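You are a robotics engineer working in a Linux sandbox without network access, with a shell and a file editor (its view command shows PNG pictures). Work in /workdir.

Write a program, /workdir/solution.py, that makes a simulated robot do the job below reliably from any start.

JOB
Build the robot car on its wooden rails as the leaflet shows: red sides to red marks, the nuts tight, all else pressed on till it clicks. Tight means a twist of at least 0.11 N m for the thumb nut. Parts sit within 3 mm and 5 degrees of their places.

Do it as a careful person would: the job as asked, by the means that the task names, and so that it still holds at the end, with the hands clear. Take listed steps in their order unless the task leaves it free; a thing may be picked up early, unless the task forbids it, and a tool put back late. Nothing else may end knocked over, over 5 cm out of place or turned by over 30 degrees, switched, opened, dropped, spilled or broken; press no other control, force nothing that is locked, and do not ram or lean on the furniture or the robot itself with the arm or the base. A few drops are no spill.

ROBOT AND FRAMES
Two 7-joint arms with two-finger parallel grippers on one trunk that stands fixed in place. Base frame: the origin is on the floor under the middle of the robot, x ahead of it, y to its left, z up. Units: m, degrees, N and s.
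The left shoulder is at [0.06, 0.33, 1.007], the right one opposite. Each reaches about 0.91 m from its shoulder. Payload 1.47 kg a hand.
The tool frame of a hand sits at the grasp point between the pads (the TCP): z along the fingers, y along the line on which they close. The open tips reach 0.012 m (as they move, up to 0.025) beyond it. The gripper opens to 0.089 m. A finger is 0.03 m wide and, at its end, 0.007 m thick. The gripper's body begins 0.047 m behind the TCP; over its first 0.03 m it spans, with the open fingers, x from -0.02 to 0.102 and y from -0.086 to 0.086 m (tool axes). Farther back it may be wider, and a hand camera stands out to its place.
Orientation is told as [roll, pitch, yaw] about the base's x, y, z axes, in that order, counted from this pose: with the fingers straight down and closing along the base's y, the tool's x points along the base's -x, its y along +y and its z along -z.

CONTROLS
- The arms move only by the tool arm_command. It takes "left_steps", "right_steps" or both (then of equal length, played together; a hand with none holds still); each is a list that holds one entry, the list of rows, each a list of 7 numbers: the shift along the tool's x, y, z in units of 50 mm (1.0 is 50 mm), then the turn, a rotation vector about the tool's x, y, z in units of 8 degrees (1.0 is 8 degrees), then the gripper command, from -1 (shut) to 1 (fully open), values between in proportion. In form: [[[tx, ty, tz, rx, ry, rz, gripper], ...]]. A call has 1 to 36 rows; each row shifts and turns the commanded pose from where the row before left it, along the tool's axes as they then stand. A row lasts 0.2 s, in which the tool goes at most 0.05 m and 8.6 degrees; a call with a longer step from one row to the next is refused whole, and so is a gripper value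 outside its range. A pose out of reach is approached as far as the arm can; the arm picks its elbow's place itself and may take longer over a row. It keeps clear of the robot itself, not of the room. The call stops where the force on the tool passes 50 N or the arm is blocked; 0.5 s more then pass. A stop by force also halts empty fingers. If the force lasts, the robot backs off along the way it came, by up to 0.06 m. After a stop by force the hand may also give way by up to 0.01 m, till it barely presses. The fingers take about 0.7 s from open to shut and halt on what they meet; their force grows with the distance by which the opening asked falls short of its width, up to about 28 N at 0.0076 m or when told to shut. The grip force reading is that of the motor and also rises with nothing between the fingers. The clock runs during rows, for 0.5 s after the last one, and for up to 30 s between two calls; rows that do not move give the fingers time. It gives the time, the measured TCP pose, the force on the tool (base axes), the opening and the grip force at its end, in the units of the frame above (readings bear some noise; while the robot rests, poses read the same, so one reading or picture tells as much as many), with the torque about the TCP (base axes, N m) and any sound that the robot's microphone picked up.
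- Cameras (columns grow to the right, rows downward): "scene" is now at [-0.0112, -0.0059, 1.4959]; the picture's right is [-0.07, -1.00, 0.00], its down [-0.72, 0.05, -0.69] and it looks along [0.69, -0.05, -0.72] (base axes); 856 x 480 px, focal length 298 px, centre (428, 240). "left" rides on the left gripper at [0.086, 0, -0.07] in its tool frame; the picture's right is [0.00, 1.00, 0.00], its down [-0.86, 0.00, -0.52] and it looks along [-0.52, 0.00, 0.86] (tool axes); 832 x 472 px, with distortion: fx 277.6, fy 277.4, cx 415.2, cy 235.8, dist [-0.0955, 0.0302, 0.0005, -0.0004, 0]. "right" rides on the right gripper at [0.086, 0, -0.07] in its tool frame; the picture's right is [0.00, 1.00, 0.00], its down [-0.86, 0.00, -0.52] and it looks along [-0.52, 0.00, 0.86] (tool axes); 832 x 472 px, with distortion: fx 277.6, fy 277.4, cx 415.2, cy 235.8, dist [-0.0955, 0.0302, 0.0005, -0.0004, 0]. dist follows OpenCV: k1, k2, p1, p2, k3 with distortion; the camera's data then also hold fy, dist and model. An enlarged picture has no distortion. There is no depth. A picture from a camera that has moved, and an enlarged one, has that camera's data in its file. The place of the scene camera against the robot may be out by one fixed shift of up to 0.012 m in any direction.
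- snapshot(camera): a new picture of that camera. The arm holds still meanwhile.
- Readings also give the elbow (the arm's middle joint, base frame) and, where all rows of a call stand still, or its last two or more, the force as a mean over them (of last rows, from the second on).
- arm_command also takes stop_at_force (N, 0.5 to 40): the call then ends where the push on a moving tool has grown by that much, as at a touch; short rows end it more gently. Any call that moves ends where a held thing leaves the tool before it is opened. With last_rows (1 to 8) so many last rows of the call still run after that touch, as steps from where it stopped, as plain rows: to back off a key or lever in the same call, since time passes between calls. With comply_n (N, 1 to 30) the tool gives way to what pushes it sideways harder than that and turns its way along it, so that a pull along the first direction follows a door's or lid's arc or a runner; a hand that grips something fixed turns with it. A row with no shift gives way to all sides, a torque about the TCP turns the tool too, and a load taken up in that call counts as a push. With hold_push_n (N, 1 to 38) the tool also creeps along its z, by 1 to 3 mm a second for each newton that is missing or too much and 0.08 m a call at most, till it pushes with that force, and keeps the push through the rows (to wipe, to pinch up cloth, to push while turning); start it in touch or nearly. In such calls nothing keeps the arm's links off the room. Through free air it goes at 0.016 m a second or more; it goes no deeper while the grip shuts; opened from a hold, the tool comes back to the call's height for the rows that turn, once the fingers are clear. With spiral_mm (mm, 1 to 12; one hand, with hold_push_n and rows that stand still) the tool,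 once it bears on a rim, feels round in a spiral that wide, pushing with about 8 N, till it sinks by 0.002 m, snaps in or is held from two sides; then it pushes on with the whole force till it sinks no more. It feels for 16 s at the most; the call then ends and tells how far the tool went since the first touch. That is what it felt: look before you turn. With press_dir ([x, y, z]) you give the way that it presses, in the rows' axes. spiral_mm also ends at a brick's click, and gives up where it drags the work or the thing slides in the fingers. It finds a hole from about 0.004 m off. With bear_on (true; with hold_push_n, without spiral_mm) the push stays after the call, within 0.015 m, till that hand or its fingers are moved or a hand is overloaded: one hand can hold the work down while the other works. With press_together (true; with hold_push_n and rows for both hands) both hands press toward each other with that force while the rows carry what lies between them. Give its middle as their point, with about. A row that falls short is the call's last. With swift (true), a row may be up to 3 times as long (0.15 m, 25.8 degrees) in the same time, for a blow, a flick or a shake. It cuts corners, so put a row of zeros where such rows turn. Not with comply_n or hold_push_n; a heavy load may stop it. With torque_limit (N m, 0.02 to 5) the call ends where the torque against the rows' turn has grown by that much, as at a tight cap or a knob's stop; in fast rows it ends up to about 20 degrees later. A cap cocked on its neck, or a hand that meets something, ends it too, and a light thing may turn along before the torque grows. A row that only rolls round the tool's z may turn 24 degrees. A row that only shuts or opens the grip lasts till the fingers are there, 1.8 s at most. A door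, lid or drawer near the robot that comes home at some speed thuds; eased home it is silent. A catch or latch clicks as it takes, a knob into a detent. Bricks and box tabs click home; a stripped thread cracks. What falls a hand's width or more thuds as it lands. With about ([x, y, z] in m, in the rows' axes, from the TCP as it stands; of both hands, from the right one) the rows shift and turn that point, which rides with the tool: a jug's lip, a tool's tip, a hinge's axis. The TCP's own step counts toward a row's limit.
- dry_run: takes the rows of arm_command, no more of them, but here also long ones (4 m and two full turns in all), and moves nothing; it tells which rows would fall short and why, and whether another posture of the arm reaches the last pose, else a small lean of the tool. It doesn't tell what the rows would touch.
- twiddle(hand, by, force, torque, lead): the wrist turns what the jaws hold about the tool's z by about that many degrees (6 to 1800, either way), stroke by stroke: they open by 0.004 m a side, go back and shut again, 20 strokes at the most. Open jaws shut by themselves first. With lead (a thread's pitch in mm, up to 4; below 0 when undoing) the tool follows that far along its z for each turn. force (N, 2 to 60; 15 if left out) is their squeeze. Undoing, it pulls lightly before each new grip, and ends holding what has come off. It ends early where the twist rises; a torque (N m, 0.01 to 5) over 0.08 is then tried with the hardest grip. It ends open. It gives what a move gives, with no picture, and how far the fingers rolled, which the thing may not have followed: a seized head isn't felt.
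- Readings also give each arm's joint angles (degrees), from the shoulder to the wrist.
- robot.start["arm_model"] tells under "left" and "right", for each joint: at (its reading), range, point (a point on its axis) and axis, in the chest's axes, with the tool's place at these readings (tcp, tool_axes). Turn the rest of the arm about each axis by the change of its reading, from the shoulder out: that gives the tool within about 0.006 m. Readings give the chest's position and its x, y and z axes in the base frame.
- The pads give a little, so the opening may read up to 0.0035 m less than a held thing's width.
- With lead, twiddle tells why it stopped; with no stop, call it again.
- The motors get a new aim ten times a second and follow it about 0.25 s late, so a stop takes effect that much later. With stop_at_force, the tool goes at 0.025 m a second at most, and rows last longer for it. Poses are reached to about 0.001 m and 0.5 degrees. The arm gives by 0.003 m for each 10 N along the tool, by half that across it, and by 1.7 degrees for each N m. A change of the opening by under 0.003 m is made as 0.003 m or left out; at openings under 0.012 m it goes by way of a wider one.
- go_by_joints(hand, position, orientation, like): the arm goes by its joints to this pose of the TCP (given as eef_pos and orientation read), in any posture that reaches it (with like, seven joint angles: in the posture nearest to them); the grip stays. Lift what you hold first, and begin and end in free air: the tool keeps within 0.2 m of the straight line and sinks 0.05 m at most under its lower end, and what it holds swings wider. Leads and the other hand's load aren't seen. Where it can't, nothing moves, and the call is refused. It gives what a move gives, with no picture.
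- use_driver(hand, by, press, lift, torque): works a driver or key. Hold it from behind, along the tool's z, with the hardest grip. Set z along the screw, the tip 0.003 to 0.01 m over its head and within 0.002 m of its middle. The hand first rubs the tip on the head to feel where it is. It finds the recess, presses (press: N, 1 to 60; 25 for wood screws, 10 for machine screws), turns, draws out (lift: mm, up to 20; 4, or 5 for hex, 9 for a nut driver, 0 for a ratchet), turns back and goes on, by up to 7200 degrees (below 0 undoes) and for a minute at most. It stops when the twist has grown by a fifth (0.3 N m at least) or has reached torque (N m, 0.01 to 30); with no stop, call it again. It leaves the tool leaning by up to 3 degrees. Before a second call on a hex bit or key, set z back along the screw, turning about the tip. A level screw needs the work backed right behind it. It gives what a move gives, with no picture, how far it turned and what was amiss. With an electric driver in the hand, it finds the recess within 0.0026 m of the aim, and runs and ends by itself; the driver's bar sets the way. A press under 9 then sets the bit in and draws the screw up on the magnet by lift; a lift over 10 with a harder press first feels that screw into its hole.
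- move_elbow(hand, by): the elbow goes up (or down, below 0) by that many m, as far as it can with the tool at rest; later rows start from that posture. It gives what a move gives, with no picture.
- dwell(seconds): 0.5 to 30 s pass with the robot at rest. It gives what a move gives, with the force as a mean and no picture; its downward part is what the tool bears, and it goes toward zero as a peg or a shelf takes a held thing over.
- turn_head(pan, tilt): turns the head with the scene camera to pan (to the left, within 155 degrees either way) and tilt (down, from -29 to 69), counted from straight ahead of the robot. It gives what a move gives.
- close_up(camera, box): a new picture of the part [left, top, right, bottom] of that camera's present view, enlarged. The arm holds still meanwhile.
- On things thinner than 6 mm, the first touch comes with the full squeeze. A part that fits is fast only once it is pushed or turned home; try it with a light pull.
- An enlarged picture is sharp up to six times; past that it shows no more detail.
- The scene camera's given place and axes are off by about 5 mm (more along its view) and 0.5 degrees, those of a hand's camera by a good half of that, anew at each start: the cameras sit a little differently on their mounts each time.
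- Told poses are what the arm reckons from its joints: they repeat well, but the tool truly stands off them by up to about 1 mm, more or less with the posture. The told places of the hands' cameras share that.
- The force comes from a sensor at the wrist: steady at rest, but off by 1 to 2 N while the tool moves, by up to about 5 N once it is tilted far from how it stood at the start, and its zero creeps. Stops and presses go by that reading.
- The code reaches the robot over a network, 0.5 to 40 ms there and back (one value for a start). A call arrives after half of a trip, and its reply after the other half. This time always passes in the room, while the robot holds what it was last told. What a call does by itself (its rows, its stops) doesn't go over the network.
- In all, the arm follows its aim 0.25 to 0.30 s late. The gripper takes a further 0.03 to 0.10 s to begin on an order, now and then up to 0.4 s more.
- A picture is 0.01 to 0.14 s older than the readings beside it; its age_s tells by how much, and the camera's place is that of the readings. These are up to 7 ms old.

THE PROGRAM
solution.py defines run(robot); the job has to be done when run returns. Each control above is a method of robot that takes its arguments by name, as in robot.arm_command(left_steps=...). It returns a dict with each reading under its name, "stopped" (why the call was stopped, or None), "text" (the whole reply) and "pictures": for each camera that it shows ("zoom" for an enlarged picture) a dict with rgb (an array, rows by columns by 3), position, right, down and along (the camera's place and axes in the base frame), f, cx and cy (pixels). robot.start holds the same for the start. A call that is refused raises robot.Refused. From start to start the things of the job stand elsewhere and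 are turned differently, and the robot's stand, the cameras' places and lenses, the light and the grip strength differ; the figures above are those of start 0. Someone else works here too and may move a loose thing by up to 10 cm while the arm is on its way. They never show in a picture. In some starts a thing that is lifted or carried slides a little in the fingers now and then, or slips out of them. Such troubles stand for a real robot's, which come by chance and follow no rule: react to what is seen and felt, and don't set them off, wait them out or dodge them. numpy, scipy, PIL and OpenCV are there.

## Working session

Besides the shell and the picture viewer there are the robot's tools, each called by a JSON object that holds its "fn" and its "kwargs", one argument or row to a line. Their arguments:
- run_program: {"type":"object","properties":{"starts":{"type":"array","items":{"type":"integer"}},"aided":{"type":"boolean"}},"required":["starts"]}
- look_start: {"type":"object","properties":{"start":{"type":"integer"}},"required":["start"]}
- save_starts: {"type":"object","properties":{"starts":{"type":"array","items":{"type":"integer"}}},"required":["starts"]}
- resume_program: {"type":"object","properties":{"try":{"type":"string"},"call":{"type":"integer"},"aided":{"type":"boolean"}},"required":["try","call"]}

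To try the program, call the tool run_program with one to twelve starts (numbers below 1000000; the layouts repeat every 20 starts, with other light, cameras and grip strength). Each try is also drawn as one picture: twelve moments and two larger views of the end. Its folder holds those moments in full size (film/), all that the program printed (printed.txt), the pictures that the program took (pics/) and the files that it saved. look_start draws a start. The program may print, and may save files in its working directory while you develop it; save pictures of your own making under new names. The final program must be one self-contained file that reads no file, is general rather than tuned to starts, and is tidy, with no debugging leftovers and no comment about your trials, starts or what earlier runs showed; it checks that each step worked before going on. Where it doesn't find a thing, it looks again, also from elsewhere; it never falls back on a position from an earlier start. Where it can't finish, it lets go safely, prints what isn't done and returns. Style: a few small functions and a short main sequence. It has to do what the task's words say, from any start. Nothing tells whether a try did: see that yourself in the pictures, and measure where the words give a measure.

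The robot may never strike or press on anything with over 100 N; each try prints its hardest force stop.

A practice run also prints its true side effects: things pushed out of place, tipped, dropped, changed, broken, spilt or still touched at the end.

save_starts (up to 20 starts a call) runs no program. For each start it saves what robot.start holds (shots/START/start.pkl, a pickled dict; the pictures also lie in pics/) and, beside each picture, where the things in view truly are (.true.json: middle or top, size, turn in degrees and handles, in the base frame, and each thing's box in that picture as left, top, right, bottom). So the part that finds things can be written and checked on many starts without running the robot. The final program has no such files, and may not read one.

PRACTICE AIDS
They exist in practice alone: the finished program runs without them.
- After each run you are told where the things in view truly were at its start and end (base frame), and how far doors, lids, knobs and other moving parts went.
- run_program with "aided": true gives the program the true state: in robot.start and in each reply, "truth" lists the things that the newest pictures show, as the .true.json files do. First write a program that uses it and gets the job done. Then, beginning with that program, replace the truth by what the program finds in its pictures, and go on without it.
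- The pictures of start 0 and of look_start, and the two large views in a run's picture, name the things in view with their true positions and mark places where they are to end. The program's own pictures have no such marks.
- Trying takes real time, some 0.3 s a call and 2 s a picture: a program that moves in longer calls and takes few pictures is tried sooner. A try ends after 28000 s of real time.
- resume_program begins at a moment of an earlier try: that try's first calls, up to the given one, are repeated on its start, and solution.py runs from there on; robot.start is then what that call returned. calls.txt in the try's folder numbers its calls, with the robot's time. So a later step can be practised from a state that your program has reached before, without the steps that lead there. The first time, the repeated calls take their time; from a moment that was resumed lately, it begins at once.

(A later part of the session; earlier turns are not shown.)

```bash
        table = np.array([price + costs + strain(hand, goal @ grasps, widths, self.mat) for goal, price in goals])
        for j, k in zip(*np.unravel_index(np.argsort(table, axis=None)[:200], (len(goals), len(poses)))):
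            cost = table[j, k] + (0 if usual else self.crowding(goals[j][0] @ grasps[k], widths[k]))
            if cost < np.inf:
                yield cost, hand, poses[k], grasps[k], widths[k], goals[j][0]

    def best(self, hands):
        kind, count = self.kind, len(self.kind.grasps)
        usual = kind.grasps, np.full(count, float(kind.width)), 0.15 * np.arange(count)
        moves = [move for hand in hands for move in self.moves(hand, self.holds(hand, *usual), [(self.seat, 0)], True)]
        if min((move[0] for move in moves), default=np.inf) > 1.4:
            for hand in hands:
                holds = self.holds(hand, *pinches(kind))
                moves += self.moves(hand, holds, self.places(hand))
                moves += self.moves(hand, holds, [(self.seat, 2.5)] * bool(kind.back[2] and kind.clicks))
        for cost, hand, pose, grasp, width, goal in sorted(moves, key=lambda move: move[0])[:60:3]:
            start, end = pose @ grasp, goal @ grasp
            DEV.log('  plan', hand.name, cost, 'w', width, 'at', DEV.tool(start), 'to', 'seat' if goal is self.seat else (place(goal, kind.centre)[:2], DEV.lie(goal)), DEV.tool(end), len(moves))  # dev
            if hand.reaches(hand.way([lifted(start, 70), start, lifted(start, 70), lifted(end, 60), end], 150, 30)):
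                return hand, pose, grasp, width, goal
        raise Trouble(f'there is no way to take the {kind.name}')
E
sed -i 's/from scipy.spatial import ConvexHull/from scipy.spatial import ConvexHull, cKDTree/' src/geom.py
python3 - <<'E'
s=open('/workdir/src/hand.py').read()
s=s.replace("""        self.opening = OPEN
        self.correction""","""        self.opening = OPEN
        self.part, self.held = None, None  # what it holds, and that thing's pose in the tool frame
        self.clicks = 0
        self.correction""")
s=s.replace("""            self.aim = way[-1]
""","""            self.aim = way[-1]
            self.clicks += any(sound in str(reply.get('heard')) for sound in ('snap', 'click'))
            if 'left the tool' in str(reply['stopped']):
                self.part = None
                raise Lost(self.pose @ self.held)
""")
s=s.replace('''def clicked(reply):
    return any(sound in str(reply.get('heard')) for sound in ('snap', 'click'))


''','')
s=s.replace('''        """Push with this force along a way in the base frame; tells whether something clicked."""''','''        """Push with this force along a way in the base frame."""''')
s=s.replace("return clicked(self.play(poses or [self.aim] * 6, hold_push_n=force, press_dir=way, **options))","self.play(poses or [self.aim] * 6, hold_push_n=force, press_dir=way, **options)")
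s=s.replace("""            if 'left the tool' in str(reply['stopped']):
                self.part = None
                raise Lost(self.pose @ self.held)
""","")
s=s.replace("""            if reply['stopped'] or fell_short(reply):
                self.looks = 0
                break
""","""            if 'left the tool' in str(reply['stopped']):
                raise Trouble('the part has slipped out of the fingers')
            if reply['stopped'] or fell_short(reply):
                self.looks = 0
                break
""")
s=s.replace('''    def rows(self''','''    @property
    def holding(self):
        return self.read('grip_force') > 8 and self.gap > self.opening + 3

    def rows(self''')
open('/workdir/src/hand.py','w').write(s)
s=open('/workdir/src/dev.py').read()
s=s.replace("    skip_screw = False;","""    @staticmethod
    def tool(p):
        lean = np.degrees(np.arctan2(p[2, 0], -p[2, 2])); yaw = np.degrees(np.arctan2(p[0, 1], -p[1, 1]))
        return f'({p[0, 3]:.0f},{p[1, 3]:.0f},{p[2, 3]:.0f} lean {lean:.0f} yaw {yaw:.0f} roll {np.degrees(np.arcsin(p[2, 1])):.0f})'
    @staticmethod
    def lie(p):
        k = abs(p[2, :3]).argmax(); a = (k + 1) % 3 if k != 2 else 0; a = 2 if k != 2 else 0
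        return f'up {"+" if p[2, k] > 0 else "-"}{"xyz"[k]} tilt {np.degrees(np.arccos(min(1, abs(p[2, k])))):.0f} {"xyz"[a]}@{np.degrees(np.arctan2(p[1, a], p[0, a])):.0f}'
    @staticmethod
    def drawn(view, shape, pose):
        for u, w in view.pixels(outlines(view.pose[:3, 3], np.linalg.norm(shape.size) / 80, shape.solids, pose)[0]): cv2.circle(view.marks, (int(u), int(w)), 1, (255, 0, 255), -1)
        Image.fromarray(view.marks).save(f'v{view.n:03d}.jpg', quality=88)
    carry = None; skip_screw = False;""")
open('/workdir/src/dev.py','w').write(s)
E
cat > src/job.py <<'E'


# ---------------------------------------------------------------- the job

CLEAR = 97  # this high over the mat, one passes over everything but the antenna on the car
CIRCLE = np.array([(np.cos(a), np.sin(a)) for a in np.arange(10) * np.pi / 4] + [(0, 0)] * 2)
VIEWPOINTS = (0, 0), (40, -80), (-30, 60)
TIGHT = 0.125  # N m
DECK_SEAT = shift(17, 0, 36)
STEPS = ([(LEFT_MOTOR, shift(49.6, 35, 0)), (RIGHT_MOTOR, shift(49.6, -35, 0))]
         + [(STRAP, shift(39.1, 35 * s, 1)) for s in SIDES]
         + [(PACK, shift(-17, 0, 2)), (DRIVER, shift(-52, 0, 3.3)), (LIGHTS, shift(-84.2, 0, 2))]
         + [(SPACER, shift(x, y, 0)) for x, y in STUDS] + [(DECK, DECK_SEAT)]
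         + [(NUT, shift(x, y, 39)) for x, y in STUDS]
         + [(RECEIVER, DECK_SEAT @ shift(-12, 0, 5)), (ANTENNA, DECK_SEAT @ shift(48, 0, 14))]
         + [(LEFT_WHEEL, shift(57.1, 68.5, 11.2)), (RIGHT_WHEEL, shift(57.1, -68.5, 11.2))])


class Job:
    def __init__(self, robot):
        readings = dict(robot.start)
        self.hands = [Hand(robot, name, readings) for name in ('left', 'right')]
        self.car = None
        self.frame = list(CHASSIS)  # the solids by which the car is measured
        self.built = []  # the other solids on it
        self.middles = [np.zeros(3)]  # of the parts on it
        self.shell = shell(self.frame)
        self.views = []  # the latest pictures of the mat

    @property
    def mat(self):
        return self.car[2, 3] - RAILS

    @property
    def whole(self):
        return self.frame + self.built, self.car

    def add(self, kind, seat):
        (self.frame if kind is DECK else self.built).extend(solid.moved(seat) for solid in kind.body)
        self.middles.append(place(seat, kind.centre))
        self.shell = shell(self.frame + self.built)

    # ---- getting about

    def safe_height(self, hand, poses):
        """A height at which the hand and its load clear everything at these poses."""
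        poses = np.array([at_height(pose, 0) for pose in poses])
        low = hand_lowest(poses, hand.gap).min()
        height = self.mat + CLEAR - (min(low, hand.part.lowest(poses @ hand.held).min()) if hand.part else low)
        tall = place(self.car, self.shell[self.shell[:, 2] > CLEAR - RAILS - 3])
        while any((hand_gaps(lifted(pose, height), max(hand.gap, hand.opening), tall) < 6).any() for pose in poses):
            height += 8
        return height

    def travel(self, hand, pose, **options):
        """Go to a pose by way of a safe height."""
        height = self.safe_height(hand, [hand.aim, *hand.way([pose], 25, 15)])
        hand.go(*[at_height(end, max(height, end[2, 3])) for end in (hand.aim, pose)], pose, **options)

    def park(self, hand, aside=(0, 0)):
        """Go to the lookout over this hand's side of the mat."""
        x, y, z = self.car[:3, 3] if self.car is not None else (700, 0, 790)
        pose = shift(x - 135 + aside[0], np.clip(y + (230 + aside[1]) * hand.side, -370, 370), z + 255) @ leaning(22)
        if np.linalg.norm(twist(inv(pose) @ hand.aim)) > 10:
            (self.travel(hand, pose, settle=1) if self.car is not None else hand.go(pose, settle=1))

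    def survey(self, aside=(0, 0)):
        for hand in self.hands:
            self.park(hand, aside)
        self.views = [hand.look(hand.aim[:3, 3] + [115, -70 * hand.side, -290], 185) for hand in self.hands]

    def get_ready(self):
        for hand in self.hands:
            hand.go(shift(470, -100 + 260 * hand.side, 1050) @ leaning(0, 180))
        for hand in self.hands:
            hand.turn_round()
            self.park(hand)
            hand.calibrate()
            hand.grip(OPEN)
        self.find_car()
        hand = self.hands[1]
        self.travel(hand, self.car @ shift(-50, 0, 110) @ leaning(25), settle=2)
        view = hand.look(self.car[:3, 3], 100)
        car, found = self.fit_car(view, self.car, [2, 2, 3, 0.05, 0.05, 0.5])
        DEV.log('car', view.n, twist(car), found)  # dev
        self.car = level(car) if found > 0.55 else self.car

    # ---- finding things

    def fit_car(self, view, car, slack, others=(), axes=np.eye(4)):
        return fit(view, self.frame, level(car), slack, [*view.hand, (self.built, car), *others], car @ axes)

    def find_car(self):
        shape, first = Shape(self.frame + self.built), self.car is None
        for aside in VIEWPOINTS:
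            self.survey(aside)
            rays = np.vstack([np.empty((0, 2, 3))] + [rays for view in self.views for rays in patches(view, 'orange', 200)])
            if len(rays):
                floors = (650, 900) if first else [shape.lowest(self.car)] * 2
                turns = chance_turns(3000, [np.eye(4)])
                score, car = shape.hunt(self.views, rays, turns[angle(turns, turn()) < 60], floors, [20, 20, 20, 0, 0, 8])
                car, found = max((self.fit_car(view, car, [2, 2, 2 if first else 0.3, 0.05, 0.05, 1])
                                  for view in self.views), key=lambda pair: pair[1])
                DEV.log('car', self.views[0].n, score, twist(car), found)  # dev
                if score > 0.25 and found > 0.55:
                    self.car = level(car)
                    return
        raise Trouble('the car is not to be seen')

    def is_built(self, kind, pose):
        middle = place(inv(self.car) @ pose, kind.centre)
        return np.linalg.norm(np.array(self.middles) - middle, axis=1).min() < 5

    def candidates(self, kind, expected, fallen):
        """Likely poses of such a part, each with the eye that saw it, from ever new viewpoints."""
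        least = max(40, np.prod(np.sort(kind.size)[:2]) / 6)
        for aside in VIEWPOINTS:
            self.survey(aside)
            for anyhow in {fallen, True}:
                hits = []
                for view in self.views[:2]:
                    for rays in patches(view, kind.colour, least):
                        score, pose, _ = guess([view], kind, rays, self.mat, anyhow)
                        score -= angle(pose @ kind.alike, expected).min() / 1500
                        score -= np.linalg.norm((pose - expected)[:2] @ [*kind.centre, 1]) / (400 if fallen else 1500)
                        if not self.is_built(kind, pose):
                            hits.append((score, pose, view.pose[:3, 3]))
                hits.sort(key=lambda hit: -hit[0])
                DEV.log('find', kind.name, self.views[0].n, *[f'{s:.2f}{place(p, kind.centre).round()}' for s, p, _ in hits[:4]])  # dev
                yield from (hit[1:] for hit in hits[:4 if anyhow else 2])

    def inspect(self, kind, pose, eye):
        """Measure a part in two pictures from over it; gives what guess gives."""
        middle, views = place(pose, kind.centre), []
        hand = self.hands[int(middle[1] < self.car[1, 3])]
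        self.park(self.hands[hand is self.hands[0]])
        hand.opening = OPEN
        for back, aside in (70, 40), (30, -40):
            stands = [shift(middle[0] - back - 3 * more, np.clip(middle[1] + aside * hand.side, -400, 400), 0)
                      @ leaning(26 + more) for more in (0, 8, 16, 24)]
            stands = np.array([lifted(stand, self.safe_height(hand, [stand]) + 15) for stand in stands])
            self.travel(hand, stands[np.argmax(strain(hand, lifted(stands, -70), OPEN, 0) < np.inf)], settle=2)
            views.append(hand.look(middle, kind.size.max() / 2 + 30))
        self.views = self.views[:2] + views
        rays = np.array([(eye, middle + miss) for miss in DICE.normal(0, 4, (200, 3))])
        score, pose, shape = guess(views, kind, rays, self.mat, True, 3)
        DEV.log(' inspect', views[0].n, DEV.guess, place(pose, kind.centre), DEV.lie(pose)); [DEV.drawn(v, shape, pose) for v in views]  # dev
        return score, pose, shape

    def find(self, kind, expected, fallen):
        """The pose of a loose part of this kind, and the shape that it has with its stand."""
        for pose, eye in self.candidates(kind, expected, fallen):
            score, pose, shape = self.inspect(kind, pose, eye)
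            if score > 0.58 and not self.is_built(kind, pose):
                return pose, shape
        raise Trouble(f'no {kind.name} is to be seen')

    # ---- handling

    def pick(self, hand, kind, shape, pose, grasp, width):
        across = (pose @ grasp)[:3, 1]
        up = unit(UP - across * across[2])
        self.park(self.hands[hand is self.hands[0]])
        hand.opening = min(width + GAPE, OPEN)
        self.travel(hand, shift(*30 * up) @ pose @ grasp, stride=30, settle=2)
        middle = place(pose, kind.centre)
        view = hand.look(middle, kind.size.max() / 2 + 14)
        pose, found = fit(view, shape.solids, pose, [1.2, 1.2, 0.5, 0.1, 0.1, 1], [*view.hand, self.whole], shift(*middle))
        DEV.log('  look', view.n, place(pose, kind.centre) - middle, found)  # dev
        if found < 0.45:
            raise Trouble(f'the {kind.name} has moved')
        goal = pose @ grasp
        hand.move(shift(*25 * up) @ goal, goal, stride=5, settle=1, stop_at_force=6)
        if np.linalg.norm((hand.aim - goal)[:3, 3]) > 3:
            raise Trouble(f'something is in the way to the {kind.name}')
        hand.grip(max(0, width - 12))
        DEV.log('  gripped', hand.gap, width, hand.read('grip_force'), hand.read('wrist_force'), (hand.pose - goal)[:3, 3])  # dev
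        if abs(hand.gap - width) > 3.5:
            raise Trouble(f'the {kind.name} is not in the fingers')
        hand.part, hand.held = kind, inv(hand.aim) @ pose
        hand.go(lifted(hand.aim, 16), stride=5, stop_at_force=12)

    def put_down(self, hand, pose):
        """Lower the held part to this pose, or till it touches, and leave it there."""
        self.travel(hand, lifted(pose, 14) @ inv(hand.held), stride=25, settle=2)
        self.sight_part(hand, hand.look(place(hand.aim @ hand.held, hand.part.centre), hand.part.size.max() / 2 + 14))
        goal = pose @ inv(hand.held)
        hand.move(lifted(goal, 8), lifted(goal, -2), stride=2, settle=1, stop_at_force=2.5)
        DEV.log('  down', (hand.pose - goal)[:3, 3], hand.read('wrist_force'))  # dev
        self.let_go(hand, UP)

    def sight_part(self, hand, view, slack=2):
        """Measure how the part sits in the fingers."""
        kind, pads = hand.part, view.tool @ shift(z=tip_reach(hand.gap) - 5)
        if not hand.holding:
            raise Trouble(f'the {kind.name} is gone from the fingers')
        fits = []
        while len(fits) < 2 and not (fits and fits[0][1] > 0.85):
            fits.append(fit(view, kind.solids, view.tool @ hand.held, np.array([0.7, 0.25, 0.7, 0.3, 1.5, 0.4]) * slack,
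                            [*view.hand, self.whole], pads))
            slack = 6
        pose, found = fits[-1] if fits[-1][1] > fits[0][1] + 0.1 else fits[0]
        DEV.log('  slid', view.n, twist(inv(pads) @ pose @ inv(view.tool @ hand.held) @ pads), [round(float(f[1]), 2) for f in fits])  # dev
        if found > 0.5:
            hand.held = inv(view.tool) @ pose
        return found > 0.5

    def sight(self, hand, seat, slack):
        """Measure the held part and the car in one picture; tells whether both were seen."""
        kind = hand.part
        ends = place(hand.aim @ hand.held, kind.centre), place(self.car @ seat, kind.centre)
        view = hand.look(np.mean(ends, axis=0), max(30, kind.size[0] / 2) + 10 + np.linalg.norm(kind.peek) / 2)
        seen = self.sight_part(hand, view, slack)
        pose = view.tool @ hand.held
        car, found = self.fit_car(view, self.car, [slack, slack, 0.7, 0.1, 0.1, 0.3], [(kind.solids, pose)], seat)
        DEV.log('  sight', view.n, 'car', twist(car), found, 'off', twist(inv(car @ seat) @ pose))  # dev
        if found > 0.55:
            self.car = car
        return seen and found > 0.55

    def goal(self, hand, seat, short=0.0, aside=(0, 0)):
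        """The hand's pose that holds the part so far short of its seat."""
        back = hand.part.back
        return self.car @ seat @ shift(*back * short + aside @ np.eye(3)[abs(back) < 0.5]) @ inv(hand.held)

    def short(self, hand, seat):
        """How far the held part stands from its seat."""
        DEV.log('  short', twist(inv(self.car @ seat) @ hand.pose @ hand.held)[:3])  # dev
        return twist(inv(self.car @ seat) @ hand.pose @ hand.held)[:3] @ hand.part.back

    def line_up(self, hand, seat):
        """Bring the held part just before its first touch with the car."""
        kind = hand.part
        near = self.goal(hand, seat, kind.depth + 3, kind.peek)
        rise = max(self.safe_height(hand, [near]) - near[2, 3], 8)
        if DEV.carry: DEV.carry(self, hand, lifted(near, rise), near)  # dev
        self.travel(hand, lifted(near, rise), stride=25, settle=2)
        seen = self.sight(hand, seat, 2)
        if seen:
            near = self.goal(hand, seat, kind.depth + 3)
            hand.go(lifted(near, rise), near, stride=10, settle=2)
        if not seen or not (self.sight(hand, seat, 1) or any(kind.peek)):
            raise Trouble(f'the {kind.name} and its place are not both to be seen')

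    def enter(self, hand, seat):
        """Start the part in its place. Where it lands on the rim, circle under a light push."""
        kind, way = hand.part, -self.car[:3, :3] @ hand.part.back
        for _ in range(3):
            hand.go(self.goal(hand, seat, kind.depth + 2), stride=3)
            hand.move(self.goal(hand, seat, kind.depth - 4), stride=0.8, settle=1, stop_at_force=2.5)
            for radius in 0.6, 1.2, 1.8, 2.4, None:
                short = self.short(hand, seat)
                if short < kind.depth - 2.2:
                    return
                if radius:
                    hand.press(way, 8 if kind.clicks else 3.5, [self.goal(hand, seat, short, radius * aside) for aside in CIRCLE])
            hand.go(shift(*-3 * way) @ hand.aim, settle=2)
            self.sight(hand, seat, 1)
        raise Trouble(f'the {kind.name} does not go in')

    def press_home(self, hand, seat):
        kind = hand.part
        if kind.back[2] == 0:
            self.hold_down(self.hands[hand is self.hands[0]])
        for force in 14, 22, 30, 36, None:
            if hand.clicks:
                self.short(hand, seat)  # dev
                return
            if force:
                hand.press(-self.car[:3, :3] @ kind.back, force)
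        raise Trouble(f'the {kind.name} does not click')

    def lower(self, hand, seat):
        for _ in range(3):
            left = self.short(hand, seat)
            if left > 3:
                hand.move(lifted(hand.aim, 2 - left), stride=4, stop_at_force=6)
        hand.move(lifted(hand.aim, -3.5), stride=1, stop_at_force=4)

    def stroke(self, hand, arc, calls):
        """Swing back with open fingers, grip the nut and turn it along the arc; gives the twist after each call."""
        hand.grip(NUT.width + 8)
        hand.play(hand.way(arc[::-4], swing=17) + [arc[0]] * 2, swift=True)
        hand.aim = hand.pose
        hand.play([arc[0]] * 2, [hand.opening, 0])
        hand.opening = 0
        if abs(hand.gap - NUT.width) > 2.5:
            raise Trouble('the thumb nut is not between the fingers')
        twists = []
        for rows in calls:
            hand.play(rows)
            twists.append(hand.read('wrist_torque')[2])
        DEV.log('  stroke', np.array(twists), hand.read('wrist_force'), hand.gap, (hand.pose - hand.aim)[:3, 3])  # dev
        return twists

    def screw(self, hand, seat):
        """Run a nut down in strokes about its stud, then measure in short steps how tight it is."""
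        stud = self.car @ seat @ shift(z=1.2)
        ahead = np.degrees(np.arctan2(*(stud[:3, 3] - hand.shoulder)[1::-1])) - heading(stud)
        hand.part = None
        for half, grasp in itertools.product(range(64, 15, -8), NUT.grasps[:2]):
            arc = [stud @ turn(z=ahead - yaw) @ grasp for yaw in range(-half, half + 1, 4)]
            if hand.reaches(arc[::4]):
                break
        arc, twists = arc[2:-2], []
        DEV.log('  screw', ahead, half, DEV.tool(arc[len(arc) // 2]))  # dev
        hand.grip(NUT.width + 8)
        hand.go(arc[len(arc) // 2])
        while len(twists) * 4 * len(arc) < 12 * 360:
            twists += self.stroke(hand, arc, [arc[2::2]])
            if twists[-1] - np.median(twists) > 0.05:
                steps = self.stroke(hand, arc, [arc[2:-10:2]] + [[pose] * 2 for pose in arc[-10:]])
                if np.sort(steps)[-3:].mean() - np.median(twists) > TIGHT:
                    self.stroke(hand, arc, [arc[2::2]])
                    return
        raise Trouble('the thumb nut does not get tight')

    def hold_down(self, hand):
        """Bear on the deck with the finger tips, so that a push from the side doesn't shift the car."""
        pose = self.car @ shift(5, 36 * hand.side, 39) @ sideways(hand.side) @ shift(z=-tip_reach(0))
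        hand.grip(0)
        self.travel(hand, lifted(pose, 12))
        hand.move(lifted(pose, -2), stride=2, stop_at_force=4)
        hand.press(-UP, 15, bear_on=True)

    def let_go(self, hand, back):
        """Ease the push, open, and draw back the way that the part came."""
        hand.part = None
        hand.move(shift(*back * np.clip(hand.read('wrist_force') @ back / 5, 0, 4)) @ hand.aim)
        hand.grip(hand.gap + 7)
        clear = shift(*15 * back) @ hand.aim
        hand.move(clear, lifted(clear, 35), stride=12, settle=2)

    def check(self, hand, kind, seat):
        """Look whether the part sits in its place."""
        view = hand.look(place(self.car @ seat, kind.centre), max(45, kind.size[0] / 2 + 10))
        car, seen = self.fit_car(view, self.car, [1, 1, 0.7, 0.1, 0.1, 0.3], [(kind.solids, self.car @ seat)], seat)
        car = car if seen > 0.55 else self.car
        pose, found = fit(view, kind.solids, car @ seat, [0.7, 0.7, 1.5, 1, 1, 1], [*view.hand, (self.whole[0], car)])
        off = twist(inv(car @ seat) @ pose)
        DEV.log('  check', view.n, off, found, 'car', twist(car), seen)  # dev
        if found < 0.55 or np.linalg.norm(off[:3]) > 3 or np.linalg.norm(off[3:]) > 4:
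            raise Trouble(f'the {kind.name} does not sit in its place')

    def fit_on(self, hand, seat):
        kind = hand.part
        self.line_up(hand, seat)
        hand.clicks = 0
        self.enter(hand, seat)
        (self.press_home if kind.clicks else self.lower)(hand, seat)
        if kind is NUT and not DEV.skip_screw:
            self.screw(hand, seat)
        self.let_go(hand, self.car[:3, :3] @ kind.back)
        if not kind.clicks:
            self.check(hand, kind, seat)

    def clear_up(self, hand, pose):
        """After a mishap: put back what the hand still holds and lift it off. Gives where the part may be."""
        if hand.part and not hand.holding:
            pose, hand.part = hand.pose @ hand.held, None
        elif hand.part:
            try:
                hand.go(shift(*(hand.aim @ hand.held)[:3, :3] @ hand.part.back * 15) @ hand.aim, stride=5)
                self.put_down(hand, pose)
            except Trouble:
                pose = hand.pose @ hand.held
        if hand.part or hand.holding:
            self.let_go(hand, UP)
        return pose

    def do(self, kind, seat):
        """Fetch a part and fit it, however it lies and whatever befalls it on the way."""
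        expected, fallen, failed = self.car @ shift(y=150 * np.sign(seat[1, 3])) @ seat, False, []
        for _ in range(16):
            hand = None
            try:
                pose, shape = self.find(kind, expected, fallen)
                points = clutter(self.views, [self.whole, (shape.solids, pose)], self.car)
                planner = Planner(kind, pose, self.car @ seat, self.mat, place(self.car, self.shell), points, failed)
                hand, pose, grasp, width, goal = planner.best(self.hands)
                failed.append(pose @ grasp)
                self.pick(hand, kind, shape, pose, grasp, width)
                failed.pop()
                if goal is planner.seat:
                    self.fit_on(hand, seat)
                    return self.add(kind, seat)
                self.put_down(hand, goal)
                expected, fallen = goal, True
            except Trouble as trouble:
                DEV.log('TROUBLE', kind.name, trouble)  # dev
                if hand is None and len(failed) > 20:
                    raise
                if hand:
                    fallen |= hand.part is not None
                    expected = self.clear_up(hand, pose)
                else:
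                    failed += [np.eye(4)] * 7
                self.find_car()
        raise Trouble('too many attempts')


def run(robot):
    job = Job(robot)
    job.get_ready()
    for kind, seat in STEPS:
        job.do(kind, seat)
E
python3 - <<'E'
s=open('/workdir/src/dev.py').read()
s=s.replace("for s, h in job.hands.items()}, extra","for s, h in zip(SIDES, job.hands)}, extra").replace("for s, h in job.hands.items():","for s, h in zip(SIDES, job.hands):")
open('/workdir/src/dev.py','w').write(s)
E
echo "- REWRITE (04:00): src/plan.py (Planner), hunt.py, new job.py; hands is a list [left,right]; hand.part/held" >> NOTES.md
python3 build.py && cat > dev/t_plan.py <<'E'
import sys; sys.path.insert(0,'/workdir/dev')
from t_hunt import *
class H:
    def __init__(s,side): s.side=side; s.name='left' if side>0 else 'right'; s.shoulder=np.array([60,330*side,1007])
    def reaches(s,p): return True
    def way(s,*a): return []
hands=[H(1),H(-1)]
DEV.log=staticmethod(lambda *a: print('   ',*[np.round(x,2) if isinstance(x,float) else x for x in a]))
if __name__=='__main__':
  for f in sorted(glob.glob('/workdir/runs/025*/drop*.pkl')):
    r=pickle.load(open(f,'rb')); d=f.rsplit('/',1)[0]; kind,seat=STEPS[r['k']]
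    name=d.split('start')[1]+':'+str(r['k'])
    if len(r['close'])<2 or r['k']>15 or (sys.argv[1:] and name not in sys.argv[1:]): continue
    views=[load(f'{d}/v{n:03d}.pkl',S) for n in r['after']+r['close']]; car=level(r['car']); mat=car[2,3]-33; t=time.time()
    rays=np.array([(views[0].pose[:3,3],r['centre']+m) for m in DICE.normal(0,4,(200,3))])
    sc,pose,shape=guess(views[2:],kind,rays,mat,True,3)
    solids=CHASSIS+[s.moved(st) for k,st in STEPS[:r['first']] for s in k.body]; t1=time.time()
    pts=clutter(views,[(solids,car),(shape.solids,pose)],car)
    print(name,kind.name,DEV.guess,DEV.lie(pose),place(pose,kind.centre).round(),len(pts))
    try: Planner(kind,pose,car@seat,mat,place(car,shell(solids)),pts,[]).best(hands)
    except Trouble as e: print('   ',e)
    print(f'    t {t1-t:.1f} {time.time()-t1:.1f}')
E
python3 -c "
from solution import *
import sys; sys.path.insert(0,'dev')
from t_plan import hands
for k in dict(STEPS): print(k.name,[ 'z -z y -y -x x'.split()[i] for i,l in enumerate(LIES) if k.steady(l)])
p=shift(796.5,-16.9,946.7-70)@leaning(30); x,y,z=place(inv(p),hands[0].shoulder-70*UP); print(np.hypot(np.hypot(x,y)-76,z+247))
car=shift(717,-55,783)
for k,s in STEPS: print(k.name,[strain(h,car@s@k.grasps,k.width,750).round(2) for h in hands])
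"; python3 dev/t_plan.py
```

```text
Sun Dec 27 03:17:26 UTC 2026
left motor ['z', '-z', 'y', '-x', 'x']
right motor ['z', '-z', '-y', '-x', 'x']
strap ['z', '-z', 'y', '-y', '-x', 'x']
power pack ['z', '-z', 'y', '-y', '-x', 'x']
motor driver ['z', '-z', 'y', '-y']
headlight bar ['-z', '-x', 'x']
spacer ['z', '-z', 'y', '-y', '-x', 'x']
upper deck ['z', '-z']
thumb nut ['z', '-z', 'y', '-y', '-x', 'x']
receiver ['z', '-z', 'y', '-y', '-x', 'x']
antenna ['y', '-y', '-x', 'x']
left wheel ['z', '-z', 'y', '-y', '-x', 'x']
right wheel ['z', '-z', 'y', '-y', '-x', 'x']
647.3965298477599
left motor [array([0.06, 0.  , 0.01]), array([0.  , 0.  , 0.01])]
right motor [array([ inf, 0.1 , 0.03]), array([0.  , 0.  , 0.01])]
strap [array([0.07, 0.  , 0.01]), array([0.  , 0.  , 0.01])]
strap [array([ inf, 0.11, 0.04]), array([0.  , 0.  , 0.01])]
power pack [array([0.  , 0.  , 0.01]), array([0.  , 0.  , 0.01])]
motor driver [array([0.  , 0.  , 0.01]), array([0.  , 0.  , 0.01])]
headlight bar [array([0.  , 0.  , 0.01]), array([0.  , 0.  , 0.01])]
spacer [array([0.13, 0.05, 0.02]), array([0.08, 0.01, 0.02])]
spacer [array([ inf,  inf, 0.12]), array([0.  , 0.01, 0.02])]
spacer [array([0.  , 0.01, 0.02]), array([0.  , 0.01, 0.02])]
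spacer [array([0.  , 0.01, 0.02]), array([0.  , 0.01, 0.02])]
upper deck [array([0.07, 0.  , 0.01]), array([0.  , 0.  , 0.01])]
thumb nut [array([0.12, 0.04, 0.03]), array([0.07, 0.01, 0.03])]
thumb nut [array([ inf,  inf, 0.12]), array([0.  , 0.01, 0.03])]
thumb nut [array([0.  , 0.01, 0.03]), array([0.  , 0.01, 0.03])]
thumb nut [array([0.  , 0.01, 0.03]), array([0.  , 0.01, 0.03])]
receiver [array([0.05, 0.  , 0.01]), array([0.  , 0.  , 0.01])]
antenna [array([ inf, 0.1 , 0.03]), array([0.02, 0.01, 0.02])]
left wheel [array([0.44, 0.4 , 0.41]), array([0.5 , 0.42, 0.41])]
right wheel [array([inf, inf, inf]), array([0.4 , 0.4 , 0.41])]
11:11 upper deck [0.72, 0.41, 0.49] up +z tilt 0 x@-0 [774. 233. 771.] 9062
      plan left 0.08 w 30.6 at (767,234,796 lean 25 yaw -0 roll 0) to seat (729,-57,853 lean 25 yaw -0 roll 0) 3
    t 6.7 0.3
11:5 motor driver [0.4, 0.29, 0.64] up +z tilt 24 x@2 [663. -39. 794.] 13284
      plan left 2.7 w 21.99 at (648,-26,824 lean 0 yaw 2 roll 24) to (array([600.,  60.]), 'up +z tilt 0 x@0') (586,60,795 lean 0 yaw 0 roll 0) 437
    t 6.9 47.1
11:7 spacer [0.93, 0.9, 0.88] up +z tilt 0 x@-49 [727.  57. 769.] 13260
      plan right 0.08 w 12.0 at (722,56,803 lean 30 yaw 11 roll 0) to seat (795,-19,836 lean 30 yaw -0 roll 0) 44
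    t 6.8 0.4
11:8 spacer [0.98, 0.94, 0.82] up +z tilt 0 x@88 [ 713. -191.  769.] 13110
      plan right 0.53 w 12.0 at (708,-190,803 lean 30 yaw -17 roll 0) to seat (794,-95,836 lean 30 yaw -0 roll 0) 36
    t 3.0 0.7
12:11 upper deck [0.28, 0.26, 0.56] up -z tilt 29 x@-168 [739.  32. 783.] 9176
      plan right 10.63 w 30.6 at (737,43,803 lean 26 yaw 14 roll 29) to (array([ 620., -220.]), 'up -z tilt 0 x@180') (619,-220,779 lean 30 yaw -0 roll -0) 396
    t 3.2 23.4
12:15 thumb nut [0.86, 0.8, 0.73] up +z tilt 0 x@-69 [ 706. -204.  756.] 11794
      plan right 0.88 w 18.5 at (703,-205,781 lean 32 yaw 21 roll 0) to seat (667,-100,853 lean 32 yaw -0 roll 0) 34
    t 4.2 0.5
12:9 spacer [0.97, 0.93, 0.87] up +z tilt 0 x@-30 [689.  53. 768.] 12996
      plan left 0.0 w 12.0 at (685,53,803 lean 30 yaw -0 roll 0) to seat (667,-10,835 lean 30 yaw -0 roll 0) 46
    t 3.1 0.6
15:11 upper deck [0.23, 0.29, 0.56] up -z tilt 39 x@-178 [760. 139. 782.] 10145
      plan left 12.6 w 30.6 at (763,152,798 lean 1 yaw 1 roll 39) to (array([620., 240.]), 'up -z tilt 0 x@180') (624,240,777 lean 0 yaw -0 roll -0) 200
    t 3.0 3.1
15:13 thumb nut [0.7, 0.64, 0.68] up +z tilt 0 x@60 [ 782. -349.  756.] 13267
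      plan right 0.25 w 18.5 at (779,-349,782 lean 32 yaw -0 roll 0) to seat (794,-94,854 lean 32 yaw -0 roll 0) 22
    t 3.3 0.6
15:3 strap [0.6, 0.91, 0.84] up -y tilt 0 z@93 [ 726. -133.  766.] 13748
      plan right 5.69 w 11.97 at (726,-140,798 lean 45 yaw 93 roll 0) to (array([ 600., -140.]), 'up +y tilt 0 z@-0') (593,-140,798 lean 45 yaw -0 roll 0) 200
    t 3.6 20.9
16:1 right motor [0.8, 0.74, 0.34] up +z tilt 0 x@-0 [ 710. -125.  762.] 13984
      plan right 3.19 w 63.0 at (710,-131,779 lean 0 yaw 90 roll 0) to (array([ 600., -160.]), 'up +z tilt 0 x@0') (600,-166,779 lean 0 yaw 90 roll 0) 200
    t 3.6 21.8
16:10 spacer [0.24, 0.62, 0.65] up +y tilt 32 z@-8 [ 690. -188.  755.] 14211
      plan right 3.98 w 11.86 at (669,-184,781 lean 44 yaw -8 roll 2) to (array([ 600., -160.]), 'up -z tilt 0 x@135') (618,-178,790 lean -45 yaw -45 roll -0) 175
    t 4.1 8.6
16:11 upper deck [0.31, 0.31, 0.64] up +z tilt 26 x@3 [728.  68. 797.] 10771
      plan right 6.9 w 12.62 at (773,62,829 lean 29 yaw 9 roll -22) to (array([ 600., -180.]), 'up +z tilt 0 x@0') (651,-180,779 lean 15 yaw 0 roll 0) 390
    t 4.3 8.0
16:15 thumb nut [0.92, 0.85, 0.8] up +z tilt 0 x@-34 [ 685. -150.  757.] 14135
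      plan right 0.48 w 18.5 at (684,-153,782 lean 32 yaw 71 roll 0) to seat (667,-98,854 lean 32 yaw -0 roll 0) 21
    t 1.8 0.3
16:6 headlight bar [0.35, 0.76, 0.59] up -x tilt 0 z@-4 [ 605. -310.  758.] 14316
      plan right 6.6 w 23.0 at (605,-309,778 lean -0 yaw 86 roll 0) to (array([ 600., -180.]), 'up -x tilt 0 z@0') (600,-179,778 lean -0 yaw 90 roll 0) 400
    t 3.2 15.1
16:8 spacer [0.93, 0.9, 0.84] up +z tilt 0 x@-52 [ 712. -239.  769.] 13585
      plan right 0.0 w 12.0 at (707,-238,804 lean 30 yaw -7 roll 0) to seat (794,-92,837 lean 30 yaw -0 roll 0) 42
    t 2.4 0.3
17:10 spacer [0.27, 0.78, 0.78] up +x tilt 15 z@157 [ 679. -197.  755.] 13235
      plan right 4.82 w 11.89 at (673,-194,777 lean 0 yaw -23 roll -0) to (array([ 600., -140.]), 'up +y tilt 0 z@-0') (594,-140,779 lean 0 yaw -0 roll 0) 179
    t 2.4 4.7
17:15 thumb nut [0.92, 0.86, 0.78] up +z tilt 0 x@-37 [ 740. -341.  757.] 13218
      plan right 1.17 w 18.5 at (737,-343,782 lean 32 yaw 23 roll 0) to seat (667,-100,854 lean 32 yaw -0 roll 0) 25
    t 2.8 0.3
17:4 power pack [0.3, 0.3, 0.75] up -x tilt 28 z@-14 [711. -56. 808.] 13368
      plan right 4.25 w 55.78 at (716,-61,839 lean -3 yaw -11 roll -7) to (array([ 600., -160.]), 'up +z tilt 0 x@-15') (576,-154,784 lean 60 yaw -15 roll 0) 363
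    t 3.5 50.2
17:7 spacer [0.98, 0.92, 0.81] up +z tilt 0 x@-38 [712. 131. 769.] 13038
      plan left 0.13 w 12.0 at (708,130,803 lean 30 yaw 7 roll 0) to seat (794,-17,836 lean 30 yaw -0 roll 0) 55
    t 3.2 0.6
17:9 spacer [0.97, 0.91, 0.85] up +z tilt 0 x@-29 [698.  50. 769.] 13234
      plan left 0.0 w 12.0 at (693,50,803 lean 30 yaw 1 roll 0) to seat (666,-10,836 lean 30 yaw -0 roll 0) 45
    t 3.5 0.5
8:2 strap [0.96, 0.9, 0.67] up +z tilt 0 x@2 [716.  19. 762.] 13966
      plan left 2.9 w 11.98 at (716,35,781 lean 15 yaw -88 roll 0) to (array([600.,  60.]), 'up +z tilt 0 x@180') (600,44,781 lean 15 yaw 90 roll 0) 173
    t 3.1 21.7
8:5 motor driver [0.33, 0.31, 0.69] up -y tilt 36 z@89 [665. -37. 794.] 14235
      plan left 3.55 w 14.37 at (667,-36,831 lean -24 yaw 90 roll -0) to (array([620., 100.]), 'up +z tilt 0 x@-15') (614,71,784 lean 30 yaw 75 roll 0) 298
    t 3.0 30.9
8:8 spacer [0.6, 0.54, 0.79] up -z tilt 16 x@-27 [ 713. -193.  774.] 14321
      plan right 0.01 w 12.0 at (715,-200,808 lean 19 yaw 1 roll -12) to seat (793,-94,836 lean 30 yaw -0 roll 0) 36
    t 2.8 0.3
```

```bash
cd /workdir; ls; wc -l src/*.py
```

```text
build.py
dev
pics
runs
shots
solution.py
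src
start0
   76 src/dev.py
   25 src/find.py
  169 src/geom.py
  145 src/hand.py
  116 src/hunt.py
  406 src/job.py
  116 src/kit.py
  169 src/plan.py
  169 src/see.py
 1391 total
```

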